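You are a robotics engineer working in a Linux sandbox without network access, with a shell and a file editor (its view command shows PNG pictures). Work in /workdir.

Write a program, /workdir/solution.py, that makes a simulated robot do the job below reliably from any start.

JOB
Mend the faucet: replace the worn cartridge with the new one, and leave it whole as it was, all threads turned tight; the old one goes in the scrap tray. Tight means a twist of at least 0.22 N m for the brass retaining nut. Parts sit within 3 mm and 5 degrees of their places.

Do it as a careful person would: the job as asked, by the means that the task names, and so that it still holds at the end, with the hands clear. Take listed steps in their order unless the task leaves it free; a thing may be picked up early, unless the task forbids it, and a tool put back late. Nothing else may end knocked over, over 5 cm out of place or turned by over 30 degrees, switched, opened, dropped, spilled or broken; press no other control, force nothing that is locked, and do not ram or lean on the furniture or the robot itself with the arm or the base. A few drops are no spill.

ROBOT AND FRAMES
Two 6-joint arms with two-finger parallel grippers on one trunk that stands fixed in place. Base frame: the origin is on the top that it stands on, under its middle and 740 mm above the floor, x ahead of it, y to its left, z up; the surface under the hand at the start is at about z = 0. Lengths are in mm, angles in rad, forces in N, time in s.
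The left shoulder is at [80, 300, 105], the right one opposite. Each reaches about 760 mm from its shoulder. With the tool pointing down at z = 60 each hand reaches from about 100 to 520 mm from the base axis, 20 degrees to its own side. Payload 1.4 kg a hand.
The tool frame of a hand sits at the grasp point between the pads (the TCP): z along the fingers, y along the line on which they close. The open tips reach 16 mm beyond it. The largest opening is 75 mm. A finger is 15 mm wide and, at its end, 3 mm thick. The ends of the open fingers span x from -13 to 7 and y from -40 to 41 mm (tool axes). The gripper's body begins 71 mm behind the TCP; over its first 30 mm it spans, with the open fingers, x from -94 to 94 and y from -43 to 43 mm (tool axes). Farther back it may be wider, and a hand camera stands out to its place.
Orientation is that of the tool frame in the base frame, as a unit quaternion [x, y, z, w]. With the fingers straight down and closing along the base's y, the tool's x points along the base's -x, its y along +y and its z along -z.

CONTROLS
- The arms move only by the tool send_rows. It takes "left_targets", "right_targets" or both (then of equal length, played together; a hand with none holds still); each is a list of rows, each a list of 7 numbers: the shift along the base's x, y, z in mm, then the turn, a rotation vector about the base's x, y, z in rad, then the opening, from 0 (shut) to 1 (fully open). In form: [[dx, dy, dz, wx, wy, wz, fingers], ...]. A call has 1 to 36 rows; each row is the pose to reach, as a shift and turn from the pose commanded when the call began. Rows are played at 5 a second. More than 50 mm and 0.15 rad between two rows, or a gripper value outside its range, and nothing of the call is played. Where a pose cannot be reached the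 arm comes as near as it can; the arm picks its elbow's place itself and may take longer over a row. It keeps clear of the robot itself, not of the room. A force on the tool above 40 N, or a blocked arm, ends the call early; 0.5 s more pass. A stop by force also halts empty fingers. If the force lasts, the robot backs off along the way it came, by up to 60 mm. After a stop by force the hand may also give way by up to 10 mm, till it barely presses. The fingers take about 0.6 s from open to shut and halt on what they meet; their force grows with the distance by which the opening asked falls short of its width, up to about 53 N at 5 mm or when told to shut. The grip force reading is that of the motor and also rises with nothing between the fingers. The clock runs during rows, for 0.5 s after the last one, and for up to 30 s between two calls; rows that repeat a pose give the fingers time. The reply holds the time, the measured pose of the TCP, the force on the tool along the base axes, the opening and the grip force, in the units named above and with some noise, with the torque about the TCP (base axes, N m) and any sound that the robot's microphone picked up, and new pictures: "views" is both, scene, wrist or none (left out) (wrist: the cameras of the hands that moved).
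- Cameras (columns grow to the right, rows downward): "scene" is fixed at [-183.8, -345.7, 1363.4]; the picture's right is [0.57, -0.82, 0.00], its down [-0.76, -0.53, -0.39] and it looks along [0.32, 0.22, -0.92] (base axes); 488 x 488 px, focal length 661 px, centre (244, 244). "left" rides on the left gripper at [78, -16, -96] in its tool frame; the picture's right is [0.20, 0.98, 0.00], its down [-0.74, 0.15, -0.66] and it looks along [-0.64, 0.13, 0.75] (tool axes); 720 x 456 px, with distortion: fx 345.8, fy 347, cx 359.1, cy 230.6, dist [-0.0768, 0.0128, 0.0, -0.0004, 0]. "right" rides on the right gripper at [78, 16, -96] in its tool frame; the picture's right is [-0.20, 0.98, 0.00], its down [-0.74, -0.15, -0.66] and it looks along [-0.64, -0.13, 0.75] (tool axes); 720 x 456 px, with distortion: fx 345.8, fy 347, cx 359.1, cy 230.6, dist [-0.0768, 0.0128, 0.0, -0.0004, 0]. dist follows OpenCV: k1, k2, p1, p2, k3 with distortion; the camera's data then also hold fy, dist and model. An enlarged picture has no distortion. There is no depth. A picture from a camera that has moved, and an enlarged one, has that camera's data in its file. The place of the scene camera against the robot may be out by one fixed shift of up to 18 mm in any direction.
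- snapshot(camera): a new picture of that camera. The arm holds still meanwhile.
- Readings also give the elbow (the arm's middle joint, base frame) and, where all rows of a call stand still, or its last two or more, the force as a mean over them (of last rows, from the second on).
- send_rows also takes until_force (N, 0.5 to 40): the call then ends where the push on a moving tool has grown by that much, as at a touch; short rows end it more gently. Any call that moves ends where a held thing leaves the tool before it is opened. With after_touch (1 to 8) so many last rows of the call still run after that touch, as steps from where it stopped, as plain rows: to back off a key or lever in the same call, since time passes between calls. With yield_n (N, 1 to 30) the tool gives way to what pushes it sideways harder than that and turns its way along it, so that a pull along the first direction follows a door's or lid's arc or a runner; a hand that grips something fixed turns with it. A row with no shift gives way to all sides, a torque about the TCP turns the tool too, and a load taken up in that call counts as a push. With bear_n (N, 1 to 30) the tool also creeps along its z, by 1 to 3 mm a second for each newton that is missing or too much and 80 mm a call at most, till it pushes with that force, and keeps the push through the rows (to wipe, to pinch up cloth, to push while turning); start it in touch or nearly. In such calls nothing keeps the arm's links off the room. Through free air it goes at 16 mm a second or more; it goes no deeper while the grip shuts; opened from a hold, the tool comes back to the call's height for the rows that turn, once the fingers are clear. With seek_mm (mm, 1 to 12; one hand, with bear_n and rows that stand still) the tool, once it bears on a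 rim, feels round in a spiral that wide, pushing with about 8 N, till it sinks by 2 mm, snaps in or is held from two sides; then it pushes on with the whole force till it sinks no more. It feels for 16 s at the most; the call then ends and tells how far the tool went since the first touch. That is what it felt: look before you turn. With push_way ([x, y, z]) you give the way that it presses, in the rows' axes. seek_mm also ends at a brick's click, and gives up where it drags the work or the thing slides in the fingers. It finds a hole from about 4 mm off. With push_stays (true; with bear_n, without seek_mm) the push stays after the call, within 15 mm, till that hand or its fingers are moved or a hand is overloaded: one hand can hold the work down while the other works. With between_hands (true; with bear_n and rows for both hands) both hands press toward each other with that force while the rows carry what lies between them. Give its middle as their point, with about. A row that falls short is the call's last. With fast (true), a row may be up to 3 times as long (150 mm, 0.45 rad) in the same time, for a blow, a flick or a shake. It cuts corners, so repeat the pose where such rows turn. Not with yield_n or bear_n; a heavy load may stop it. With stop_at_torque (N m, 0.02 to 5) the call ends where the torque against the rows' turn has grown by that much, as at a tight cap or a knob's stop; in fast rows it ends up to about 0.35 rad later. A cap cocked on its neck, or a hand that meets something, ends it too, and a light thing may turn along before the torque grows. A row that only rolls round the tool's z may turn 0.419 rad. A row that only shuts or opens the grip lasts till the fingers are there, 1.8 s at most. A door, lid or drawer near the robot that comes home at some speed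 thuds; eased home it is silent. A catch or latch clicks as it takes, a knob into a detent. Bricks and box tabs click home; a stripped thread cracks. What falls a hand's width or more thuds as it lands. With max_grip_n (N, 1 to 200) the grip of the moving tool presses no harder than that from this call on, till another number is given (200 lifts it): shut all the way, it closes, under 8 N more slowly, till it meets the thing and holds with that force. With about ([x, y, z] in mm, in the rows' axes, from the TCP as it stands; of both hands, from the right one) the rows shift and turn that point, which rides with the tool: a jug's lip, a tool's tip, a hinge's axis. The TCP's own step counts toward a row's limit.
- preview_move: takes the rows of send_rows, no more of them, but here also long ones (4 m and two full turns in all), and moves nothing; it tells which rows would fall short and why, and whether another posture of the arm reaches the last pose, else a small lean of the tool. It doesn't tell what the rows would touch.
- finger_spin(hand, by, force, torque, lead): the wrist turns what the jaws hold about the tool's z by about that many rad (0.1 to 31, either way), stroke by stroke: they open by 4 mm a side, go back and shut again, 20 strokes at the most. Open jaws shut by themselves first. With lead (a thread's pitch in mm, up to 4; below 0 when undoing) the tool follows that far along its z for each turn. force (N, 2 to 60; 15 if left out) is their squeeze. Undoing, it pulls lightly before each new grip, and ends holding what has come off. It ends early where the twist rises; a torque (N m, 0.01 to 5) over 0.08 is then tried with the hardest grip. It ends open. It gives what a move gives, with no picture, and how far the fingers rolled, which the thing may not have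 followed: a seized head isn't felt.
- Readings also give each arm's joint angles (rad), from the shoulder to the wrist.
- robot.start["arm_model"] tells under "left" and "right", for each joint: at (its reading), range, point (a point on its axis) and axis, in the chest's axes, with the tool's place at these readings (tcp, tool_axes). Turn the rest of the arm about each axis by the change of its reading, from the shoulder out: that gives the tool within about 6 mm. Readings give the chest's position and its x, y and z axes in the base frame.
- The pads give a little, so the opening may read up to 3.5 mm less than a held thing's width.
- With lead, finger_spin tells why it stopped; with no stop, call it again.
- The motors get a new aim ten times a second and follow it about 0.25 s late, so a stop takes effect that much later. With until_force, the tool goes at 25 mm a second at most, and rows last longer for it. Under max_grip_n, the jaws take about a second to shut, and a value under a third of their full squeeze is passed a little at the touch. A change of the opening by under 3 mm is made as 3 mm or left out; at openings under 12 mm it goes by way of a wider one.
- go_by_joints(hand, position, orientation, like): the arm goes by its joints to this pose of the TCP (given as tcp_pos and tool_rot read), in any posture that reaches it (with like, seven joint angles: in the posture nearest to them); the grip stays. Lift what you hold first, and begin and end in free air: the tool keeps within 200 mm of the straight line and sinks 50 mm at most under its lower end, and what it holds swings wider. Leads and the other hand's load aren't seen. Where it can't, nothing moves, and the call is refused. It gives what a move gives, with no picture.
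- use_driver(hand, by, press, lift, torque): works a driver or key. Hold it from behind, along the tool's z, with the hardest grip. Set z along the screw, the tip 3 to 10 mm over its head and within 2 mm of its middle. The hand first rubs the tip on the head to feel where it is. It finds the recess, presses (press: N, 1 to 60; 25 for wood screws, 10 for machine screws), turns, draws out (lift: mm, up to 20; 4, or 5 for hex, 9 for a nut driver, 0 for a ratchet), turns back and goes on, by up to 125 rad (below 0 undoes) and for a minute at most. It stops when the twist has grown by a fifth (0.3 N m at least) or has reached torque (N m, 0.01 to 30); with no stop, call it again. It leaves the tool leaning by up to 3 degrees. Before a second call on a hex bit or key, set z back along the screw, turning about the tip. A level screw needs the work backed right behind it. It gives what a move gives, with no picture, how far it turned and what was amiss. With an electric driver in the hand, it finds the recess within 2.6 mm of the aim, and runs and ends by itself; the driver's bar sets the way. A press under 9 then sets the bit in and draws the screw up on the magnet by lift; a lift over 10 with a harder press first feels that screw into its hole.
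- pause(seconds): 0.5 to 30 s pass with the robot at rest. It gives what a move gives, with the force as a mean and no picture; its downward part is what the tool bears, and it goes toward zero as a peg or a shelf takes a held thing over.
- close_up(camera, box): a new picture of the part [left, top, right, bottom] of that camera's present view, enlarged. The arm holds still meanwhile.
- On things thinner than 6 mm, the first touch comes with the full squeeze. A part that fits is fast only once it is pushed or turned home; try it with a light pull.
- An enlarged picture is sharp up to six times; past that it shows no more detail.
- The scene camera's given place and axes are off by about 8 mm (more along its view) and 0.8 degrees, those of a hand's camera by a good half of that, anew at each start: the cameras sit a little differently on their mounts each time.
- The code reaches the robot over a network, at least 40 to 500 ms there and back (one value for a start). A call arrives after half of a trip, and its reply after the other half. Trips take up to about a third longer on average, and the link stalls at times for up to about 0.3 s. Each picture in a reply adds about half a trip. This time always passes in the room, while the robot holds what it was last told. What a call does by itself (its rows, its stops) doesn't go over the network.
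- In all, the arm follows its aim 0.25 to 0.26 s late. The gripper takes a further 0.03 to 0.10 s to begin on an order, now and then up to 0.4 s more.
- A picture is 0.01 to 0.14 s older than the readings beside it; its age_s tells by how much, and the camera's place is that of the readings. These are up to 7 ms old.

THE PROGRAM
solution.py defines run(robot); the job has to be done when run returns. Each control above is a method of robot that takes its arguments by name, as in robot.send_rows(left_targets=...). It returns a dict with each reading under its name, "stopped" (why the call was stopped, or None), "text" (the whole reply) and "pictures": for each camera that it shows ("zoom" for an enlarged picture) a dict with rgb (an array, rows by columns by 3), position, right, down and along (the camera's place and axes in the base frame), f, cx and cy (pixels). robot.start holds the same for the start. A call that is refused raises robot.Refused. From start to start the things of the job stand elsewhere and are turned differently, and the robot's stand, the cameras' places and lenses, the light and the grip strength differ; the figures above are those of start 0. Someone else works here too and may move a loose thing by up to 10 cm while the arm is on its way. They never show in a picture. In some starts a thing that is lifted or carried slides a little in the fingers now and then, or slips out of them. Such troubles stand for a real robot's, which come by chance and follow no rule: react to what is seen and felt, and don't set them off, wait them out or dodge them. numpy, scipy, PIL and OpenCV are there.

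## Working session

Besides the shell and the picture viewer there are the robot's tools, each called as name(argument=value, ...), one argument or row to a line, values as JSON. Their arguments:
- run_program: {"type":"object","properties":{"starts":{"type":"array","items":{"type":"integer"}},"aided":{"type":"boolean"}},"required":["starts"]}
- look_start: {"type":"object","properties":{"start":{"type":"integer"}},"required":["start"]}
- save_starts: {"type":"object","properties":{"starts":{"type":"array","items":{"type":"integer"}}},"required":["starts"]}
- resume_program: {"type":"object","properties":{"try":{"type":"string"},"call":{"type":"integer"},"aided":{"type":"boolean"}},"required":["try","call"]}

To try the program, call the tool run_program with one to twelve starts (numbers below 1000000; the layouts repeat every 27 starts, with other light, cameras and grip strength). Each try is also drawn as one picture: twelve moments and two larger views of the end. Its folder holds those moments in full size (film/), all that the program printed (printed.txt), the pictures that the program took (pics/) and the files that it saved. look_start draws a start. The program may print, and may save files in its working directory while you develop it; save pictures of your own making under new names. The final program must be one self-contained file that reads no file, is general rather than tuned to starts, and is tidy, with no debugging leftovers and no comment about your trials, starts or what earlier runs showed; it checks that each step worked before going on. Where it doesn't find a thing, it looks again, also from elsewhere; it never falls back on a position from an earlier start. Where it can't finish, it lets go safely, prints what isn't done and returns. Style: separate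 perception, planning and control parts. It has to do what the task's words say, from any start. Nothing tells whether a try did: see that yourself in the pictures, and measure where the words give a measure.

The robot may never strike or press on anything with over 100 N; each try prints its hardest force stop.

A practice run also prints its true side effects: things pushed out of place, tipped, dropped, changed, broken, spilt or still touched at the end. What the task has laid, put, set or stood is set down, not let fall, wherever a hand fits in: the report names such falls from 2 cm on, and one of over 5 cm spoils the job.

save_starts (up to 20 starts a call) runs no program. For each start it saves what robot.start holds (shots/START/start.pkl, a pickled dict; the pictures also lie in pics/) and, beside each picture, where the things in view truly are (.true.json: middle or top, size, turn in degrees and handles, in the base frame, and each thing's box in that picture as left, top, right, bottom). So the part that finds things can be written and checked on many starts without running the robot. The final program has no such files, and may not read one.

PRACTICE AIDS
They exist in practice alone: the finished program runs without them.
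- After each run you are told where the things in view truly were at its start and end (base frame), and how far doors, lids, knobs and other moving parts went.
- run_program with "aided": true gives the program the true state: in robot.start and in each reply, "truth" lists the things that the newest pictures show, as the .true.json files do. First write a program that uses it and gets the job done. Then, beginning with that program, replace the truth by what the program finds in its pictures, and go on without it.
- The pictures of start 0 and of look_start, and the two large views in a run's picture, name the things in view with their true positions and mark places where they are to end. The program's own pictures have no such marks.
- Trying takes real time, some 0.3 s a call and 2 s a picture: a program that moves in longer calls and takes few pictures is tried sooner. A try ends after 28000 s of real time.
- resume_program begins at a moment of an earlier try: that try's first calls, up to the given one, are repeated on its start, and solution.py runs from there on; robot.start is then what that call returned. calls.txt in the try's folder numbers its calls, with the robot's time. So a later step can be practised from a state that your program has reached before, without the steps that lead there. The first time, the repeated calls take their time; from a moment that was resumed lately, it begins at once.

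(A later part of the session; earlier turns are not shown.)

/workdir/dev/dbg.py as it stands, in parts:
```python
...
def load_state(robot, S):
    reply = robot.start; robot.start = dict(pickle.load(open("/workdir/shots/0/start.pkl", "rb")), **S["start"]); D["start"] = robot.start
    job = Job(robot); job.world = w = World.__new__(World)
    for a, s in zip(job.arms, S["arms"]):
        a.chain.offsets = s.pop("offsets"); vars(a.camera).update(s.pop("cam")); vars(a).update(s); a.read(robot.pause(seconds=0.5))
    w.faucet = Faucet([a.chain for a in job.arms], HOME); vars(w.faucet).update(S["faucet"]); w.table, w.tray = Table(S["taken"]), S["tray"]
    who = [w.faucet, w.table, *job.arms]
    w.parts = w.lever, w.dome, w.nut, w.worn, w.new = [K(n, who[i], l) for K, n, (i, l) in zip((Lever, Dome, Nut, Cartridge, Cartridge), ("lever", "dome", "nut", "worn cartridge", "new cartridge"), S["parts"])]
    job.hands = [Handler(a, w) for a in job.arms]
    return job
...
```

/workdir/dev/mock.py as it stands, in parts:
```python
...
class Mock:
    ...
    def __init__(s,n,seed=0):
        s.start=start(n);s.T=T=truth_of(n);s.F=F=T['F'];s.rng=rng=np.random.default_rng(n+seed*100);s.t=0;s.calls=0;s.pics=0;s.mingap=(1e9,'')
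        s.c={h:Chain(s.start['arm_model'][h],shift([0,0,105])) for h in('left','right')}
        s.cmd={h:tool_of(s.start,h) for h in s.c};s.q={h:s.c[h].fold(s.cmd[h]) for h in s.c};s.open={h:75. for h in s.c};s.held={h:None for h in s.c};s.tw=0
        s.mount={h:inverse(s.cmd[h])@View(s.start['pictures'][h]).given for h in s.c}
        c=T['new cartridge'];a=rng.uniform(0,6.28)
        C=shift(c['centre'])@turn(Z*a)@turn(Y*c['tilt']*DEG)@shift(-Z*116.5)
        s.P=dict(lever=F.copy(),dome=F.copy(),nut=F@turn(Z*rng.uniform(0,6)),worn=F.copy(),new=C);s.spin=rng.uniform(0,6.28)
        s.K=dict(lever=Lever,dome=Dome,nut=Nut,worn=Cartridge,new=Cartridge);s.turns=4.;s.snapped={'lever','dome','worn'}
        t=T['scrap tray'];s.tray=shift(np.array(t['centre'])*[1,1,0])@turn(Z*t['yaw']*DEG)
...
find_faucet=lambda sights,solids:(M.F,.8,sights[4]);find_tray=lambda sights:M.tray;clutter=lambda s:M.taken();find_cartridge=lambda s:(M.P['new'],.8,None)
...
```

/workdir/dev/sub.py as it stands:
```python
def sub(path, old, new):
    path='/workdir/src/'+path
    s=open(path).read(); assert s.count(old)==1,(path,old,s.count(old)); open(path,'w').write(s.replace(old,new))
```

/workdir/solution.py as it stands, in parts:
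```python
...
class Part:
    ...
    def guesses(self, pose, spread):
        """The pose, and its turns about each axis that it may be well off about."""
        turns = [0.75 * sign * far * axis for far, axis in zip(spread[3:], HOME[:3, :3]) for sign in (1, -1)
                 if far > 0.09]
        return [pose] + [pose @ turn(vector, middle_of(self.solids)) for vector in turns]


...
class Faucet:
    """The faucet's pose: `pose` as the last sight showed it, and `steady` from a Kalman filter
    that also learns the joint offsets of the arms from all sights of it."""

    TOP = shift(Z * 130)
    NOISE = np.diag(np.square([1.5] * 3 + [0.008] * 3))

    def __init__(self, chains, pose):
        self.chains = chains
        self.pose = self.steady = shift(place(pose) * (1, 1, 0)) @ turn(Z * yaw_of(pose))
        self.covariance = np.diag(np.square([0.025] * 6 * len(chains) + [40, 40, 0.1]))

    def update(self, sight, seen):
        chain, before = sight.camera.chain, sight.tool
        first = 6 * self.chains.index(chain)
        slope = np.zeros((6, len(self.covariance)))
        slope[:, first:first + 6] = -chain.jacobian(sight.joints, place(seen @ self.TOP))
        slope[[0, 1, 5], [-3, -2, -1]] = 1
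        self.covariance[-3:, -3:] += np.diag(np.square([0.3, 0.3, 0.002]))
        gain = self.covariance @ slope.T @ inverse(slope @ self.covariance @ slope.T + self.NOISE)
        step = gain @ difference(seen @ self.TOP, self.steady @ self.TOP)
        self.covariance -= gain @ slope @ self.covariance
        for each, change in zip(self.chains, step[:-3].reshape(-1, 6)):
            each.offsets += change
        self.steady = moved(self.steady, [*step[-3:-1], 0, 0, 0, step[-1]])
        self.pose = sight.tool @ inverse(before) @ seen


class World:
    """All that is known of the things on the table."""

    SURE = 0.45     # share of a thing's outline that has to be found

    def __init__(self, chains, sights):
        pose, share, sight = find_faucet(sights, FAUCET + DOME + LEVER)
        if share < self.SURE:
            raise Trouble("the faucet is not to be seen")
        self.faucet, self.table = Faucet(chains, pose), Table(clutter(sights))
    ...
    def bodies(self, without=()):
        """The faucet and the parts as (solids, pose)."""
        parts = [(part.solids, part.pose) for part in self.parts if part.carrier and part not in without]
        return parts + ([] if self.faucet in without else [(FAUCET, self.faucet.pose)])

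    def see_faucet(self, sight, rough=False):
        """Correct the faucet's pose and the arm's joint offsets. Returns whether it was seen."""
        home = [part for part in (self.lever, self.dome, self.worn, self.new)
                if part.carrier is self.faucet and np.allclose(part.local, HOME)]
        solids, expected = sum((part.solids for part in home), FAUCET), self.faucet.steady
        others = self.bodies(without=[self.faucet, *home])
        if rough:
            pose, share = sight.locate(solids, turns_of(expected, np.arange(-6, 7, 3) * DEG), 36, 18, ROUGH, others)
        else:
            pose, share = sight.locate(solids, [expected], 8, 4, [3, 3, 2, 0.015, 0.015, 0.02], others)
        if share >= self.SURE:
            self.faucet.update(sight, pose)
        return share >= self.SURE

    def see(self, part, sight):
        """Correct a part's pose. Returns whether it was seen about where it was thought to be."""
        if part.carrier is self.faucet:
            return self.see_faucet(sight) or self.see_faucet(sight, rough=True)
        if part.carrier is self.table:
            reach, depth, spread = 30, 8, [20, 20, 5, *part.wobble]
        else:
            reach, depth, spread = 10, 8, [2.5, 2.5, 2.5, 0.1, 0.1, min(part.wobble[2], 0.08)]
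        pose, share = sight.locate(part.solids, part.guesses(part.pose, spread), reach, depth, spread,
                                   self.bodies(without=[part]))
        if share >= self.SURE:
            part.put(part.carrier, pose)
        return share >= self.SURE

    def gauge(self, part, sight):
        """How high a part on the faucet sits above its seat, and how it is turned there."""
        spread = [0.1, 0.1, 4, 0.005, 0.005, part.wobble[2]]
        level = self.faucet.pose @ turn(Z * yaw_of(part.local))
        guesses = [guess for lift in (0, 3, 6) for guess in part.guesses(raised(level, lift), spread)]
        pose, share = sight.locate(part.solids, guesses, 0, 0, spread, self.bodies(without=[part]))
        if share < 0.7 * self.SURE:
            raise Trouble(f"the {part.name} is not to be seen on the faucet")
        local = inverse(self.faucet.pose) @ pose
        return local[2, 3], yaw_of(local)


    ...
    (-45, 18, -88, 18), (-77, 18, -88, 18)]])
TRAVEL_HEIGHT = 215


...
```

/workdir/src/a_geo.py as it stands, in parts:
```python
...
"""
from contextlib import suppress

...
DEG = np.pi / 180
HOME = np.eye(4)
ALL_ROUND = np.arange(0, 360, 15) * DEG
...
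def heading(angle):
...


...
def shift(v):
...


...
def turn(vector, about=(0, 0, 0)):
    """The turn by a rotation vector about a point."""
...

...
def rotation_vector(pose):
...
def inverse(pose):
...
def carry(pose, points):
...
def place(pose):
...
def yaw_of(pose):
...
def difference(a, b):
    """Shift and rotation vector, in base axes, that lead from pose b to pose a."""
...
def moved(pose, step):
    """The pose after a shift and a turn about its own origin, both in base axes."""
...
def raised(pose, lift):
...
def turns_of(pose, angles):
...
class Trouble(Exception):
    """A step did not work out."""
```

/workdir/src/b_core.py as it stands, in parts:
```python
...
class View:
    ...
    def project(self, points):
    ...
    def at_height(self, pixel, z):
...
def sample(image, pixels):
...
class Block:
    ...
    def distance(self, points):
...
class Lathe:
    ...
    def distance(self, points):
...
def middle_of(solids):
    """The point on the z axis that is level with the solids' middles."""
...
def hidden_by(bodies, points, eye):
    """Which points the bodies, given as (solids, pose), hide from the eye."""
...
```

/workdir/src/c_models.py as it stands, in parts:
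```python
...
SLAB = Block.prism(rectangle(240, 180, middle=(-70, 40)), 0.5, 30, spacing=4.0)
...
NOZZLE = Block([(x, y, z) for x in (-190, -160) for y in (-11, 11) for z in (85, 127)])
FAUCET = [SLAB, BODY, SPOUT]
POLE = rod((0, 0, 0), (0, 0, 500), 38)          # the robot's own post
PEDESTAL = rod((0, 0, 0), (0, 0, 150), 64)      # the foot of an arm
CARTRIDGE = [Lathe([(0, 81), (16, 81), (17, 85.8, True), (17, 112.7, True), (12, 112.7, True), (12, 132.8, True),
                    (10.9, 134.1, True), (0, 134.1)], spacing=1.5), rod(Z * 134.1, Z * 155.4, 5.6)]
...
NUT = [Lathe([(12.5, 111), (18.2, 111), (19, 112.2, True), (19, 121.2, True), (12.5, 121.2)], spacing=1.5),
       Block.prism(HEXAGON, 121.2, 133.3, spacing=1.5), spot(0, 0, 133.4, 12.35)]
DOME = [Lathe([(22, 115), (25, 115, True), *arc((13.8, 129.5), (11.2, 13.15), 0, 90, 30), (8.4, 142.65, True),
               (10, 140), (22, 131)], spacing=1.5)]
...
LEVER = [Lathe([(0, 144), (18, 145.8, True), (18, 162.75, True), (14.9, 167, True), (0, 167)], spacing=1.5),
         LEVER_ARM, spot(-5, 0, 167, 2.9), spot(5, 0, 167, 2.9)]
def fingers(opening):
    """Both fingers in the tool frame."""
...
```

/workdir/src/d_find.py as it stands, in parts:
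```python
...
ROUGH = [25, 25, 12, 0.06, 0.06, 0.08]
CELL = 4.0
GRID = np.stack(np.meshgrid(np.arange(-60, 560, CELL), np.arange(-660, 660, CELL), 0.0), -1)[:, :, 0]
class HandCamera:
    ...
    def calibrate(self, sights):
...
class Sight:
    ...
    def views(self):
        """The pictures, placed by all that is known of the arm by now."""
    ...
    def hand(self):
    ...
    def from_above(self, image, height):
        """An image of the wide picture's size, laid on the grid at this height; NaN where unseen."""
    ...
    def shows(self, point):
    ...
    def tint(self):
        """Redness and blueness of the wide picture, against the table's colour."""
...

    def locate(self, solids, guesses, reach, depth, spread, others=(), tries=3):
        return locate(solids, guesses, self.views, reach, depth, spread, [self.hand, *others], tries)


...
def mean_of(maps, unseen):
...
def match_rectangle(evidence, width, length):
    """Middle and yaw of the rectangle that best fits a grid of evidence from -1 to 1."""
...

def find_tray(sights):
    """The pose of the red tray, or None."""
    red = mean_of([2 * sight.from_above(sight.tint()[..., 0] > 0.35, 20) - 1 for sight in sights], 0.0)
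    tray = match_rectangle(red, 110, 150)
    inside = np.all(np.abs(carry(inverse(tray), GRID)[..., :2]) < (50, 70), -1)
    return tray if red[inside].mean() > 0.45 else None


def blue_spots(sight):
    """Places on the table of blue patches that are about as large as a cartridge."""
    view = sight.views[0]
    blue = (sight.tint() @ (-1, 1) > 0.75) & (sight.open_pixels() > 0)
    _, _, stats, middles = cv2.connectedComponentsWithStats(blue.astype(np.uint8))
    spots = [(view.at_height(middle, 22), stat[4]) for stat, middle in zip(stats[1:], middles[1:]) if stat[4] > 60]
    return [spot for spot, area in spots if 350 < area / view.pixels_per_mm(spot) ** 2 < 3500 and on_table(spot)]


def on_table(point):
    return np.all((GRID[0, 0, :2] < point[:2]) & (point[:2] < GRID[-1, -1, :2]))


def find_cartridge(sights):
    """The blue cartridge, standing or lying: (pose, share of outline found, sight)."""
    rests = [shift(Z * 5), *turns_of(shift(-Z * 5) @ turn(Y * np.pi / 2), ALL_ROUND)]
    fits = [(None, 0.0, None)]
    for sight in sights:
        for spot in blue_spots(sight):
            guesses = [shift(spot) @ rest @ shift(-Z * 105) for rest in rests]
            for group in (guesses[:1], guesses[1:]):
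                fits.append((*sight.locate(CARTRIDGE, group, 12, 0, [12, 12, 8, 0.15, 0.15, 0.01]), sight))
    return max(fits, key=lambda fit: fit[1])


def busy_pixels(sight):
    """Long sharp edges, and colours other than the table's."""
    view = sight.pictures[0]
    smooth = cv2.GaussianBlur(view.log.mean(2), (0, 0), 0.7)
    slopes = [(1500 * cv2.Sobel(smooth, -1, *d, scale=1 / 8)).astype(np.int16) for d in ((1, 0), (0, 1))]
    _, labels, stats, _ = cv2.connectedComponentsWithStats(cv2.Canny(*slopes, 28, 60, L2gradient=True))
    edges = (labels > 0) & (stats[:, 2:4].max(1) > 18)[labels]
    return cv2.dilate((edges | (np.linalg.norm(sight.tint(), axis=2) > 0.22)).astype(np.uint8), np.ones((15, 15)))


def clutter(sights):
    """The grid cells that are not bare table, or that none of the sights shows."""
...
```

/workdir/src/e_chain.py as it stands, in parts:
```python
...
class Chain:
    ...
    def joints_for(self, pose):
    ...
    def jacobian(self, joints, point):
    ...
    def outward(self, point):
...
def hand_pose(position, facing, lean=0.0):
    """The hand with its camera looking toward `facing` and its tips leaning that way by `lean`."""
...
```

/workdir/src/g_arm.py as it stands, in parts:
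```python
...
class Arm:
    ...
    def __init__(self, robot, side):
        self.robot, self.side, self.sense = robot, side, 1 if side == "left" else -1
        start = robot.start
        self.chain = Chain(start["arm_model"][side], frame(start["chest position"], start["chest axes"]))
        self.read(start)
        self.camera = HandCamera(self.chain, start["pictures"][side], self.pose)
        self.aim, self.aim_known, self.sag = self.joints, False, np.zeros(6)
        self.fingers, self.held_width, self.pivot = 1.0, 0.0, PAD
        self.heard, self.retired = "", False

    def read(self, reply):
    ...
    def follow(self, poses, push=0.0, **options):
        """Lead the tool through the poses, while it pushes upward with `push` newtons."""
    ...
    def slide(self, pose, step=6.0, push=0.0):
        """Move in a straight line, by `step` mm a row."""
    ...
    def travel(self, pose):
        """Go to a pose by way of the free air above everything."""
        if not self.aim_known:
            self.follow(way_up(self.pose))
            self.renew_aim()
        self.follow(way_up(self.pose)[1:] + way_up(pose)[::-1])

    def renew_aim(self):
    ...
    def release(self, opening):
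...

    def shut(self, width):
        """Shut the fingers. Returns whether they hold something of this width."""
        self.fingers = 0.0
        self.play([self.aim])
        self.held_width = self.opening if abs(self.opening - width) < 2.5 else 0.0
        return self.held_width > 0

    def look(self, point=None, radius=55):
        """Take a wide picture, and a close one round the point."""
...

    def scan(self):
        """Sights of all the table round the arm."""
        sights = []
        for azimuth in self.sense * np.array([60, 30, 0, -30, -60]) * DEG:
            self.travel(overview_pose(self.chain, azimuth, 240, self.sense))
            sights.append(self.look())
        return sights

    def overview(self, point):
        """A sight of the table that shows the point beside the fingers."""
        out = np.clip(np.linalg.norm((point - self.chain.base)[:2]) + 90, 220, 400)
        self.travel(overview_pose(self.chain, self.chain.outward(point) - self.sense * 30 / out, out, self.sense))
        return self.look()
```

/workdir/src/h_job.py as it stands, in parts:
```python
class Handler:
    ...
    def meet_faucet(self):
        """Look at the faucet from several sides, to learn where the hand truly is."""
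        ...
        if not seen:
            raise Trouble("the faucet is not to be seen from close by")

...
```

```bash
cd /workdir; mkdir -p bak; cp -r src bak/src_029; cp dev/dbg.py dev/mock.py bak/; python3 - <<'E'
exec(open('/workdir/dev/sub.py').read())
s=open('src/d_find.py').read()
a=s.index('def find_tray(');b=s.index('def busy_pixels(')
s=s[:a]+'''def find_tray(sights):
    """The pose of the red tray, or None."""
    red = mean_of([2 * sight.from_above(sight.tint() @ (1, 0.5) > 0.28, 20) - 1 for sight in sights], 0.0)
    tray = match_rectangle(red, 110, 150)
    inside = np.all(np.abs(carry(inverse(tray), GRID)[..., :2]) < (50, 70), -1)
    return tray if np.mean(red[inside] > 0) > 0.6 else None


def blue_cells(sight):
    return sight.from_above(sight.tint() @ (-1, 1) > 0.6, 0) > 0.5


def changed_cells(sight, earlier):
    """The grid cells that look different than in an earlier sight from the same posture."""
    now, then = (np.dstack([each.from_above(each.pictures[0].log[..., k], 0) for k in range(3)])
                 for each in (sight, earlier))
    now -= np.nanmedian(now - then, axis=(0, 1))
    above = now - cv2.dilate(np.nan_to_num(then, nan=np.inf), None)
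    below = cv2.erode(np.nan_to_num(then, nan=-np.inf), None) - now
    return (np.maximum(above, below).max(2) > 0.14) | (np.isnan(then[..., 0]) & blue_cells(sight))


def spots_in(cells):
    """The middles of part-sized patches of grid cells."""
    density, spots = cv2.GaussianBlur(cells.astype(np.float32), (0, 0), 10 / CELL), []
    while density.max() > 0.33:
        spots.append(GRID[np.unravel_index(density.argmax(), density.shape)])
        density[np.linalg.norm(GRID - spots[-1], axis=2) < 36] = 0
    return spots


'''+s[b:]
s=s.replace(''' | (np.isnan(then[..., 0]) & blue_cells(sight))''','').replace("return (np.maximum(above, below).max(2) > 0.14)","return np.maximum(above, below).max(2) > 0.14")
s=s.replace('''    def locate(self, solids, guesses, reach''','''    def is_blue(self, point):
        return sample(self.tint() @ np.float32([-1, 1]), self.views[0].project([[point]]))[0, 0] > 0.55

    def locate(self, solids, guesses, reach''')
open('src/d_find.py','w').write(s)
E
cat > src/d_world.py <<'E'


# ----------------------------------------------------------------------------
# Keeping track of where things are
# ----------------------------------------------------------------------------

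class Part:
    """A part of the faucet, with what carries it: the faucet, the table, an arm, or None while it is lost.

    width    what the opening reads when the part is held
    tips     the height in its own frame that the fingertips stay above
    facings  the ways that a hand may face to hold it
    waist    the height and the width at which it is held when it has fallen over
    gates    the lifts above its seat at which it is lined up before it goes lower
    landing  the lift at which it comes to rest before it is pressed or turned home
    rest     how it stands on the table
    falls    the turns about its y axis by which it may have fallen over
    wobble   how far it may be turned about its own axes from where it is thought to be
    """

    facings = ALL_ROUND

    def __init__(self, name, carrier):
        self.name, self.carrier, self.local = name, carrier, HOME

    @property
    def pose(self):
        return self.carrier.pose @ self.local if self.carrier else self.local

    @property
    def middle(self):
        return carry(self.pose, middle_of(self.solids))

    @property
    def lift(self):
        return self.local[2, 3]

    def put(self, carrier, pose):
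        self.carrier, self.local = carrier, inverse(carrier.pose) @ pose if carrier else pose

    def seat(self, faucet, lift=0.0, yaw=0.0):
        self.carrier, self.local = faucet, raised(turn(Z * yaw), lift)

    def guesses(self, pose, spread):
        """The pose, and its turns about each axis that it may be well off about."""
        turns = [0.75 * sign * far * axis for far, axis in zip(spread[3:], HOME[:3, :3]) for sign in (1, -1)
                 if far > 0.09]
        return [pose] + [pose @ turn(vector, middle_of(self.solids)) for vector in turns]

    def stances(self, point):
        """For each way to stand or lie, the poses all round with the part's bulk at this point."""
        ways = [turn(rotation_vector(self.rest)), *(turn(Y * fall * DEG) for fall in self.falls)]
        return [[pose @ shift(-self.solids[0].middle) for pose in turns_of(shift(point) @ way, ALL_ROUND)]
                for way in ways]


class Lever(Part):
    solids, width, tips, waist, gates, landing = LEVER, 34.6, 147, (150, 34.6), (19,), 2
    facings = np.add.outer((-90, 90), np.arange(-30, 31, 10)).ravel() * DEG
    rest, falls, wobble = turn(X * 11 * DEG, -18 * Y) @ shift(-144 * Z), (90, 180, 270), (0.05, 0.05, 0.15)


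class Dome(Part):
    solids, width, tips, waist, gates, landing = DOME, 48.4, 118.5, (122, 48.4), (48, 22), 1.5
    rest, falls, wobble = shift(-115 * Z), (90, 180), (0.02, 0.02, 0.002)


class Nut(Part):
    solids, width, tips, waist, gates, landing = NUT, 31.4, 124.5, (116, 36.8), (52, 29), 6
    facings = np.arange(30, 360, 60) * DEG
    rest, falls, wobble = shift(-111 * Z), (90, 180), (0.02, 0.02, 0.45)


class Cartridge(Part):
    solids, width, tips, waist, gates, landing = CARTRIDGE, 22.7, 124.5, (101, 32.6), (52, 35), 4
    rest, falls, wobble = shift(-77 * Z), (90,), (0.2, 0.2, 0.002)


class Table:
    """The table top, with the grid cells that are not free. It carries whatever lies loose."""

    pose, taken = HOME, None


class Faucet:
    """The faucet's pose: `pose` as the last sight showed it, and `steady` from a Kalman filter
    that also learns the joint offsets of the arms from all sights of it."""

    TOP = shift(Z * 130)
    NOISE = np.diag(np.square([1.5] * 3 + [0.008] * 3))

    def __init__(self, chains):
        self.chains, self.lost = chains, True
        self.pose = self.steady = self.covariance = None

    def restart(self, sight, seen):
        self.steady, self.lost = shift(place(seen) * (1, 1, 0)) @ turn(Z * yaw_of(seen)), False
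        self.covariance = np.diag(np.square([0.03] * 6 * len(self.chains) + [40, 40, 0.1]))
        self.update(sight, seen)

    def update(self, sight, seen):
        chain, before = sight.camera.chain, sight.tool
        first = 6 * self.chains.index(chain)
        slope = np.zeros((6, len(self.covariance)))
        slope[:, first:first + 6] = -chain.jacobian(sight.joints, place(seen @ self.TOP))
        slope[[0, 1, 5], [-3, -2, -1]] = 1
        self.covariance[-3:, -3:] += np.diag(np.square([0.3, 0.3, 0.002]))
        gain = self.covariance @ slope.T @ inverse(slope @ self.covariance @ slope.T + self.NOISE)
        step = gain @ difference(seen @ self.TOP, self.steady @ self.TOP)
        self.covariance -= gain @ slope @ self.covariance
        for each, change in zip(self.chains, step[:-3].reshape(-1, 6)):
            each.offsets += change
        self.steady = moved(self.steady, [*step[-3:-1], 0, 0, 0, step[-1]])
        self.pose = sight.tool @ inverse(before) @ seen


class World:
    """All that is known of the things on the table."""

    SURE = 0.45     # share of a thing's outline that has to be found
    CLEAR = 0.65    # share that leaves no doubt

    def __init__(self, chains):
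        self.chains, self.faucet, self.table, self.tray = chains, Faucet(chains), Table(), None
        self.lever, self.dome = Lever("lever", self.faucet), Dome("dome", self.faucet)
        self.nut, self.worn = Nut("nut", self.faucet), Cartridge("worn cartridge", self.faucet)
        self.new = Cartridge("new cartridge", None)
        self.parts = [self.lever, self.dome, self.nut, self.worn, self.new]

    def bodies(self, without=()):
        """The faucet and the parts as (solids, pose)."""
        parts = [(part.solids, part.pose) for part in self.parts if part.carrier and part not in without]
        return parts + ([] if self.faucet in without else [(FAUCET, self.faucet.pose)])

    def assembly(self):
        """The parts that are known to sit in their very places, and their solids with the faucet's."""
        home = [part for part in (self.lever, self.dome, self.worn, self.new)
                if part.carrier is self.faucet and np.allclose(part.local, HOME)]
        return home, sum((part.solids for part in home), FAUCET)

    def is_on_faucet(self, part):
        x, y, z = carry(inverse(self.faucet.pose), part.middle)
        return np.hypot(x, y) < 50 and z > 90

    def is_in_tray(self, part):
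        return np.all(np.abs(carry(inverse(self.tray), carry(part.pose, part.solids[0].middle))) < (50, 70, 45))

    def lose(self, part):
        """Note that a part is not where it was thought to be."""
        if part.carrier is self.faucet:
            self.faucet.lost = True
        else:
            part.put(None, part.pose)

    def spot_faucet(self, sights):
        pose, share, sight = find_faucet(sights, self.assembly()[1])
        if share < self.SURE:
            raise Trouble("the faucet is not to be seen")
        self.faucet.restart(sight, pose)

    def map_table(self, sights):
        """Note the clutter and the tray, and about where the new cartridge is if that is not known."""
        self.table.taken, self.tray = clutter(sights), find_tray(sights)
        for spot in spots_in(np.any([blue_cells(sight) for sight in sights], 0))[:1]:
            if not self.new.carrier:
                self.new.put(None, shift(spot) @ self.new.rest)

    def see_faucet(self, sight, rough=False):
        """Correct the faucet's pose and the arm's joint offsets. Returns whether it was seen."""
        (home, solids), expected = self.assembly(), self.faucet.steady
        others = self.bodies(without=[self.faucet, *home])
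        fit = HOME, 0.0
        if not rough:
            fit = sight.locate(solids, [expected], 8, 4, [3, 3, 2, 0.015, 0.015, 0.02], others)
        if fit[1] < self.SURE:
            tilts = itertools.product((-4, 0, 4), (-4, 0, 4), (-8, -4, 0, 4, 8))
            guesses = [turn(np.multiply(tilt, DEG), place(expected @ Faucet.TOP)) @ expected for tilt in tilts]
            fit = sight.locate(solids, guesses, 36, 24, ROUGH, others, tries=6)
        if fit[1] >= self.SURE:
            self.faucet.update(sight, fit[0])
        return fit[1] >= self.SURE

    def see(self, part, sight):
        """Correct a part's pose. Returns whether it was seen about where it was thought to be."""
        if part.carrier is self.faucet:
            return self.see_faucet(sight)
        searches = [(30, 20, [20, 20, 12, 0.25, 0.25, part.wobble[2]])]
        if part.carrier is self.table:
            searches.insert(0, (30, 8, [20, 20, 5, *part.wobble]))
        elif part.carrier.camera is sight.camera:
            searches.insert(0, (10, 8, [2.5, 2.5, 2.5, 0.1, 0.1, min(part.wobble[2], 0.08)]))
        for reach, depth, spread in searches:
            pose, share = sight.locate(part.solids, part.guesses(part.pose, spread), reach, depth, spread,
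                                       self.bodies(without=[part]))
            if share >= self.SURE:
                part.put(part.carrier, pose)
                return True
        return False

    def gauge(self, part, sight):
        """How high a part on the faucet sits above its seat, and how it is turned there."""
        spread = [0.1, 0.1, 4, 0.005, 0.005, part.wobble[2]]
        level = self.faucet.pose @ turn(Z * yaw_of(part.local))
        guesses = [guess for lift in (0, 3, 6) for guess in part.guesses(raised(level, lift), spread)]
        pose, share = sight.locate(part.solids, guesses, 0, 0, spread, self.bodies(without=[part]))
        if share < 0.7 * self.SURE:
            raise Trouble(f"the {part.name} is not to be seen on the faucet")
        local = inverse(self.faucet.pose) @ pose
        return local[2, 3], yaw_of(local)

    def suspects(self, part, sight, earlier):
        """Points in a sight where a lost part may be, those nearest to where it was first."""
        view, points = sight.views[0], []
        for spot in spots_in(blue_cells(sight) if part is self.new else changed_cells(sight, earlier)):
            on_slab = view.at_height(view.project(spot), 30)
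            ground = 30 * (SLAB.distance(carry(inverse(self.faucet.pose), on_slab - Z)) < 0)
            points.append(view.at_height(view.project(spot), ground + 18))
        points = [point for point in points if not hidden_by(self.bodies(), point[None], view.eye)[0]]
        points.sort(key=lambda point: np.linalg.norm(point - part.middle))
        on_top = carry(self.faucet.pose, part.solids[0].middle + 15 * Z)
        return points[:4] + [on_top] * bool(np.linalg.norm(on_top - part.middle) < 130 and sight.shows(on_top))

    def identify(self, part, sight, point):
        """The likeliest way for a lost part to stand or lie near a point: (pose, share of outline found)."""
        spread = [15, 15, 10, 0.15, 0.15, part.wobble[2]]
        fits = [(None, 0.0)]
        for guesses in part.stances(point):
            pose, share = sight.locate(part.solids, guesses, 20, 20, spread, self.bodies())
            if sight.is_blue(carry(pose, part.solids[0].middle)) == (part is self.new):
                fits.append((pose, share))
        return max(fits, key=lambda fit: fit[1])
E
sed -i 's/^from contextlib import suppress/import itertools\nfrom contextlib import suppress/' src/a_geo.py
cat > src/f_plan.py <<'E'


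PAD = np.array([0.0, 0.0, 10.0])     # where the pads take hold, in the tool frame
HAND_BALLS = np.array([(x, side * y, z, radius) for side in (1, -1) for x, y, z, radius in [
    (82, 16, -104, 26), (0, 0, -110, 45), (0, 0, -180, 45), (0, 42, -54, 12), (-58, 42, -56, 12),
    (-45, 18, -88, 18), (-77, 18, -88, 18)]])
TRAVEL_HEIGHT = 215
WORK_DEPTH = 450    # farther ahead than this, the hand comes near what stands behind the work
PLAY = 28           # mm by which the fingers open wider than a part


class Grip:
    """A way to hold a part: the tool's pose in the part's frame, and the width between the pads."""

    def __init__(self, height, facing, lean, width):
        self.tool, self.width = hand_pose(Z * height, facing, lean) @ shift(-PAD), width


def upright_grips(part, leans=(0, 4, 8, 12, 16, 20, 25, 30, 35, 40)):
    return [Grip(part.tips + 5 * np.cos(lean) + 7.5 * np.sin(lean), facing, lean, part.width)
            for lean in np.multiply(leans, DEG) for facing in part.facings]


def tipping_grips(part):
    """Grips on a lying cartridge's neck that also suit it standing."""
    return [Grip(127.5, facing, -54 * DEG, part.width) for facing in ALL_ROUND]


def waist_grips(part):
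    """Grips from the side or from beneath, for a part that has fallen over."""
    height, width = part.waist
    return [Grip(height, facing, lean, width) for lean in np.arange(60, 301, 15) * DEG for facing in ALL_ROUND]


def obstacles_for(world, part=None):
    robot = [([POLE], HOME)] + [([PEDESTAL], shift(chain.base)) for chain in world.chains]
    return robot + [([NOZZLE], world.faucet.pose)] + world.bodies(without=[part])


def clearance(tool, obstacles):
    """The gap between the hand, without its fingertips, and the table or an obstacle."""
    centres = carry(tool, HAND_BALLS[:, :3])
    gaps = [centres[:, 2]]
    for solids, pose in obstacles:
        local = carry(inverse(pose), centres)
        gaps += [solid.distance(local) for solid in solids]
    return (np.min(gaps, 0) - HAND_BALLS[:, 3]).min()


def finger_clearance(tool, opening, obstacles):
    """The gap between the open fingers and an obstacle."""
    points = carry(tool, [(x, side * (opening / 2 + y), z) for side in (1, -1) for x, y, z in FINGER_POINTS])
    return min(solid.distance(carry(inverse(pose), points)).min() for solids, pose in obstacles for solid in solids)


def strain(chain, tool, obstacles):
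    """How awkward it is to go straight up from this pose; infinite where it cannot be done."""
    tools, lean = [tool, raised(tool, 30)], np.arccos(np.clip(-tool[2, 2], -1, 1))
    if lean > 1 or abs(tool[2, 1]) > 0.2 or (margin := min(map(chain.margin, tools))) < 0.06:
        return np.inf
    if (gap := min(clearance(each, obstacles) for each in tools)) < 5:
        return np.inf
    ahead = np.max(carry(tool, HAND_BALLS[:, :3])[:, 0] + HAND_BALLS[:, 3]) - WORK_DEPTH
    return (0.5 * lean + 0.1 * abs(chain.joints_for(tool)[5]) + 2 * max(0.12 - margin, 0)
            + 0.01 * max(25 - gap, 0) + 0.01 * max(ahead, 0))


def taking_strain(world, chain, part, grip):
    """The strain of taking a part where it is, where the open fingers need room too."""
    tool, obstacles = part.pose @ grip.tool, obstacles_for(world, part)
    cost = strain(chain, tool, obstacles)
    if part.carrier is world.table and np.isfinite(cost):
        cost += 0.06 * max(5 - finger_clearance(tool, grip.width + PLAY, obstacles), 0)
    return cost


def free_places(world, chain, part, rest):
    """Poses of the part on bare table near the arm; the roomy ones, and those handy for its next use, first."""
    free = ~world.table.taken & (GRID[..., 0] < WORK_DEPTH) & (np.abs(GRID[..., 1]) < 580)
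    for other in world.parts:
        if other.carrier is world.table and other is not part:
            for solid in other.solids:
                free &= np.linalg.norm((GRID - carry(other.pose, solid.middle))[..., :2], axis=2) > 36
    room = CELL * cv2.distanceTransform(np.pad(free, 1).astype(np.uint8), cv2.DIST_L2, 5)[1:-1, 1:-1]
    _, patches = cv2.connectedComponents((room > 12).astype(np.uint8))
    ahead = (np.abs(GRID - chain.base - 220 * X) < (100, 130, 1)).all(-1)
    out = np.linalg.norm(GRID - chain.base, axis=2)
    usable = np.isin(patches, patches[ahead & (room > 12)]) & (room > 30) & (out > 185) & (out < 390)
    use = place(world.tray if part is world.worn else world.faucet.pose)
    user = min((each.base for each in world.chains), key=lambda base: np.linalg.norm(base - use))
    score = np.minimum(room, 60) - 0.1 * np.abs(np.linalg.norm(GRID - user, axis=2) - 260)
    score -= 0.2 * np.maximum(np.abs(GRID[..., 1]) - 380, 0) + 0.2 * np.maximum(200 - GRID[..., 0], 0)
    score[~usable] = -np.inf
    poses = []
    while len(poses) < 100 and np.isfinite(score.max()):
        spot = GRID[np.unravel_index(score.argmax(), score.shape)]
        score[np.linalg.norm(GRID - spot, axis=2) < 40] = -np.inf
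        for pose in turns_of(shift(spot), ALL_ROUND):
            cells = (carry(pose @ rest, [solid.middle for solid in part.solids]) - GRID[0, 0])[:, :2] / CELL
            if sample(room, cells[None]).min() > 26:
                poses.append(pose @ rest)
    return poses


class Move:
    """An arm takes a part by a grip, to bring it to a goal or, without one, to the other hand."""

    def __init__(self, cost, chain, grip, goal=None):
        self.cost, self.chain, self.grip, self.goal = cost, chain, grip, goal


def easiest_move(world, part, grips, goals_of=None):
    """The easiest move of either arm by one of the grips to one of `goals_of(chain)`, or None."""
    obstacles, best, goals = obstacles_for(world, part), Move(np.inf, None, None), {}
    takes = [Move(taking_strain(world, chain, part, grip), chain, grip) for chain in world.chains for grip in grips]
    for take in sorted(takes, key=lambda move: move.cost):
        if take.cost >= best.cost:
            break
        if not goals_of:
            return take
        if take.chain not in goals:
            goals[take.chain] = goals_of(take.chain)
        for rank, goal in enumerate(goals[take.chain]):
            cost = take.cost + strain(take.chain, goal @ take.grip.tool, obstacles) + 0.001 * rank
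            if cost < best.cost:
                best = Move(cost, take.chain, take.grip, goal)
    return best if best.chain else None


def plan_move(world, part, goals):
    """The next move with a part: to one of the goals if that can be done, else to a better place or stance."""
    obstacles, upright = obstacles_for(world, part), upright_grips(part)

    def suits(chain, grip, pose):
        return np.isfinite(strain(chain, pose @ grip.tool, obstacles))

    def standing(chain):
        places = free_places(world, chain, part, part.rest)
        onward = [(each, grip) for each in world.chains for grip in upright
                  if any(suits(each, grip, goal) for goal in goals)]
        return [pose for pose in places if not onward or any(suits(*way, pose) for way in onward)]

    def lying(chain):
        places = free_places(world, chain, part, shift(17 * Z) @ turn(Y * np.pi / 2) @ shift(-110 * Z))
        return [pose for pose in places if any(suits(chain, grip, pose) and chain.margin(pose @ grip.tool) > 0.25
                                               for grip in tipping_grips(part))]

    options = [(upright, lambda chain: goals), (upright, standing)]
    if isinstance(part, Cartridge):
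        options += [(tipping_grips(part), standing), (waist_grips(part), lying)]
    for grips, goals_of in [*options, (waist_grips(part), None)]:
        if move := easiest_move(world, part, grips, goals_of):
            return move
    raise Trouble(f"the {part.name} is out of reach")


def plan_hand_over(world, part, giver, taker):
    """Where one arm holds a part up, and the grip by which the other takes it from the top."""
    held = inverse(part.local)

    def gap(grip):
        return min(finger_clearance(grip.tool, grip.width + PLAY, [(fingers(part.waist[1]), held)]),
                   finger_clearance(grip.tool, grip.width, [(fingers(part.waist[1] + PLAY), held)]))

    grips = sorted(upright_grips(part, leans=[0]), key=gap, reverse=True)
    grips = [grip for grip in grips if gap(grip) > min(gap(grips[0]) - 1, 8)]
    meeting, obstacles, best = shift((260, 0, 280)), obstacles_for(world, part), (0.15, None, None)
    for swing, slope, roll in itertools.product((-30, 0, 30), (30, 60, 90, 120), ALL_ROUND):
        toward = np.sign(taker.base[1]) * (90 + swing) * DEG
        pose = meeting @ turn(Z * toward) @ turn(Y * slope * DEG) @ turn(Z * roll) @ shift(-part.solids[0].middle)
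        for grip in grips:
            tools = [(chain, pose @ tool @ shift(-back * Z))
                     for chain, tool in ((giver, held), (taker, grip.tool)) for back in (0, 90)]
            margin = min(chain.margin(tool) for chain, tool in tools)
            if margin > best[0] and min(clearance(tool, obstacles) for _, tool in tools) > 20:
                best = margin, pose, grip
    if not best[2]:
        raise Trouble(f"the {part.name} cannot be handed over")
    return best[1:]


def turning_pose(part, facing):
    """The hand straight above a part on the faucet, to turn it."""
    return hand_pose(carry(part.pose, Z * (part.tips + 5.5)), facing) @ shift(-PAD)


def turning_range(chain, part, obstacles):
    """The widest range of facings through which the hand can turn a part on the faucet."""
    facings = chain.outward(part.middle) + np.arange(-105, 106, 5) * DEG
    tight = [clearance(turning_pose(part, facing), obstacles) < 12 for facing in facings]
    blocked = [-1, *np.flatnonzero(tight), len(facings)]
    widest = np.argmax(np.diff(blocked))
    if blocked[widest + 1] - blocked[widest] < 15:
        raise Trouble(f"there is no room to turn the {part.name}")
    return facings[blocked[widest] + 1], facings[blocked[widest + 1] - 1]


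def way_up(pose):
    """Poses from this one straight up into the free air above everything."""
    rise = max(TRAVEL_HEIGHT - pose[2, 3], 0)
    return [raised(pose, lift) for lift in np.linspace(0, rise, int(np.ceil(rise / 35)) + 1)]


def overview_pose(chain, azimuth, out, sense):
    """The hand high up with its camera looking down on the table beside it."""
    return hand_pose(chain.base + out * heading(azimuth) + 225 * Z, azimuth + sense * np.pi / 2, -25 * DEG)
E
python3 - <<'E'
exec(open('/workdir/dev/sub.py').read())
sub('f_plan.py','TRAVEL_HEIGHT = 215\n','''FINGER_POINTS = [(x, y, z) for xs, y, z in [((-7, 7), 3, 15), ((-17, 7), 5, 2), ((-28, -10, 7), 8, -12),
                                            ((-42, -17, 7), 15, -28), ((-56, -25, 7), 22, -45)] for x in xs]
TRAVEL_HEIGHT = 215
''')
sub('g_arm.py','''        self.heard, self.retired = "", False
''','''        self.heard, self.retired, self.stations = "", False, []
''')
sub('g_arm.py','''        self.follow(way_up(self.pose)[1:] + way_up(pose)[::-1])
''','''        self.follow(way_up(self.pose)[1:] + way_up(pose)[::-1], stride=32 if self.held_width else 46)
''')
sub('g_arm.py','''    def shut(self, width):''','''    def back_off(self):
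        """Open the fingers and draw them back along their length."""
        self.release(self.opening + PLAY)
        self.slide(self.pose @ shift(-90 * Z), step=12)

    def shut(self, width):''')
s=open('src/g_arm.py').read()
s=s[:s.index('    def scan(self):')]+'''    def scan(self):
        """Sights of all the table round the arm. The first ones are kept, and calibrate the camera."""
        if not self.stations:
            self.slide(hand_pose(self.chain.base + (270, 0, 170), 0), step=40)
        sights = []
        for azimuth in self.sense * np.arange(60, -61, -20) * DEG:
            self.travel(overview_pose(self.chain, azimuth, 240, self.sense))
            sights.append(self.look())
        if not self.stations:
            self.camera.calibrate(sights)
            self.stations = sights
        return sights

    def overview(self, point):
        """A sight of the table that shows the point clear of the fingers."""
        out = np.clip(np.linalg.norm((point - self.chain.base)[:2]) + 70, 220, 400)
        self.travel(overview_pose(self.chain, self.chain.outward(point) + self.sense * 40 / out, out, self.sense))
        return self.look()
'''
open('src/g_arm.py','w').write(s)
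E
```

```text
(no output)
```

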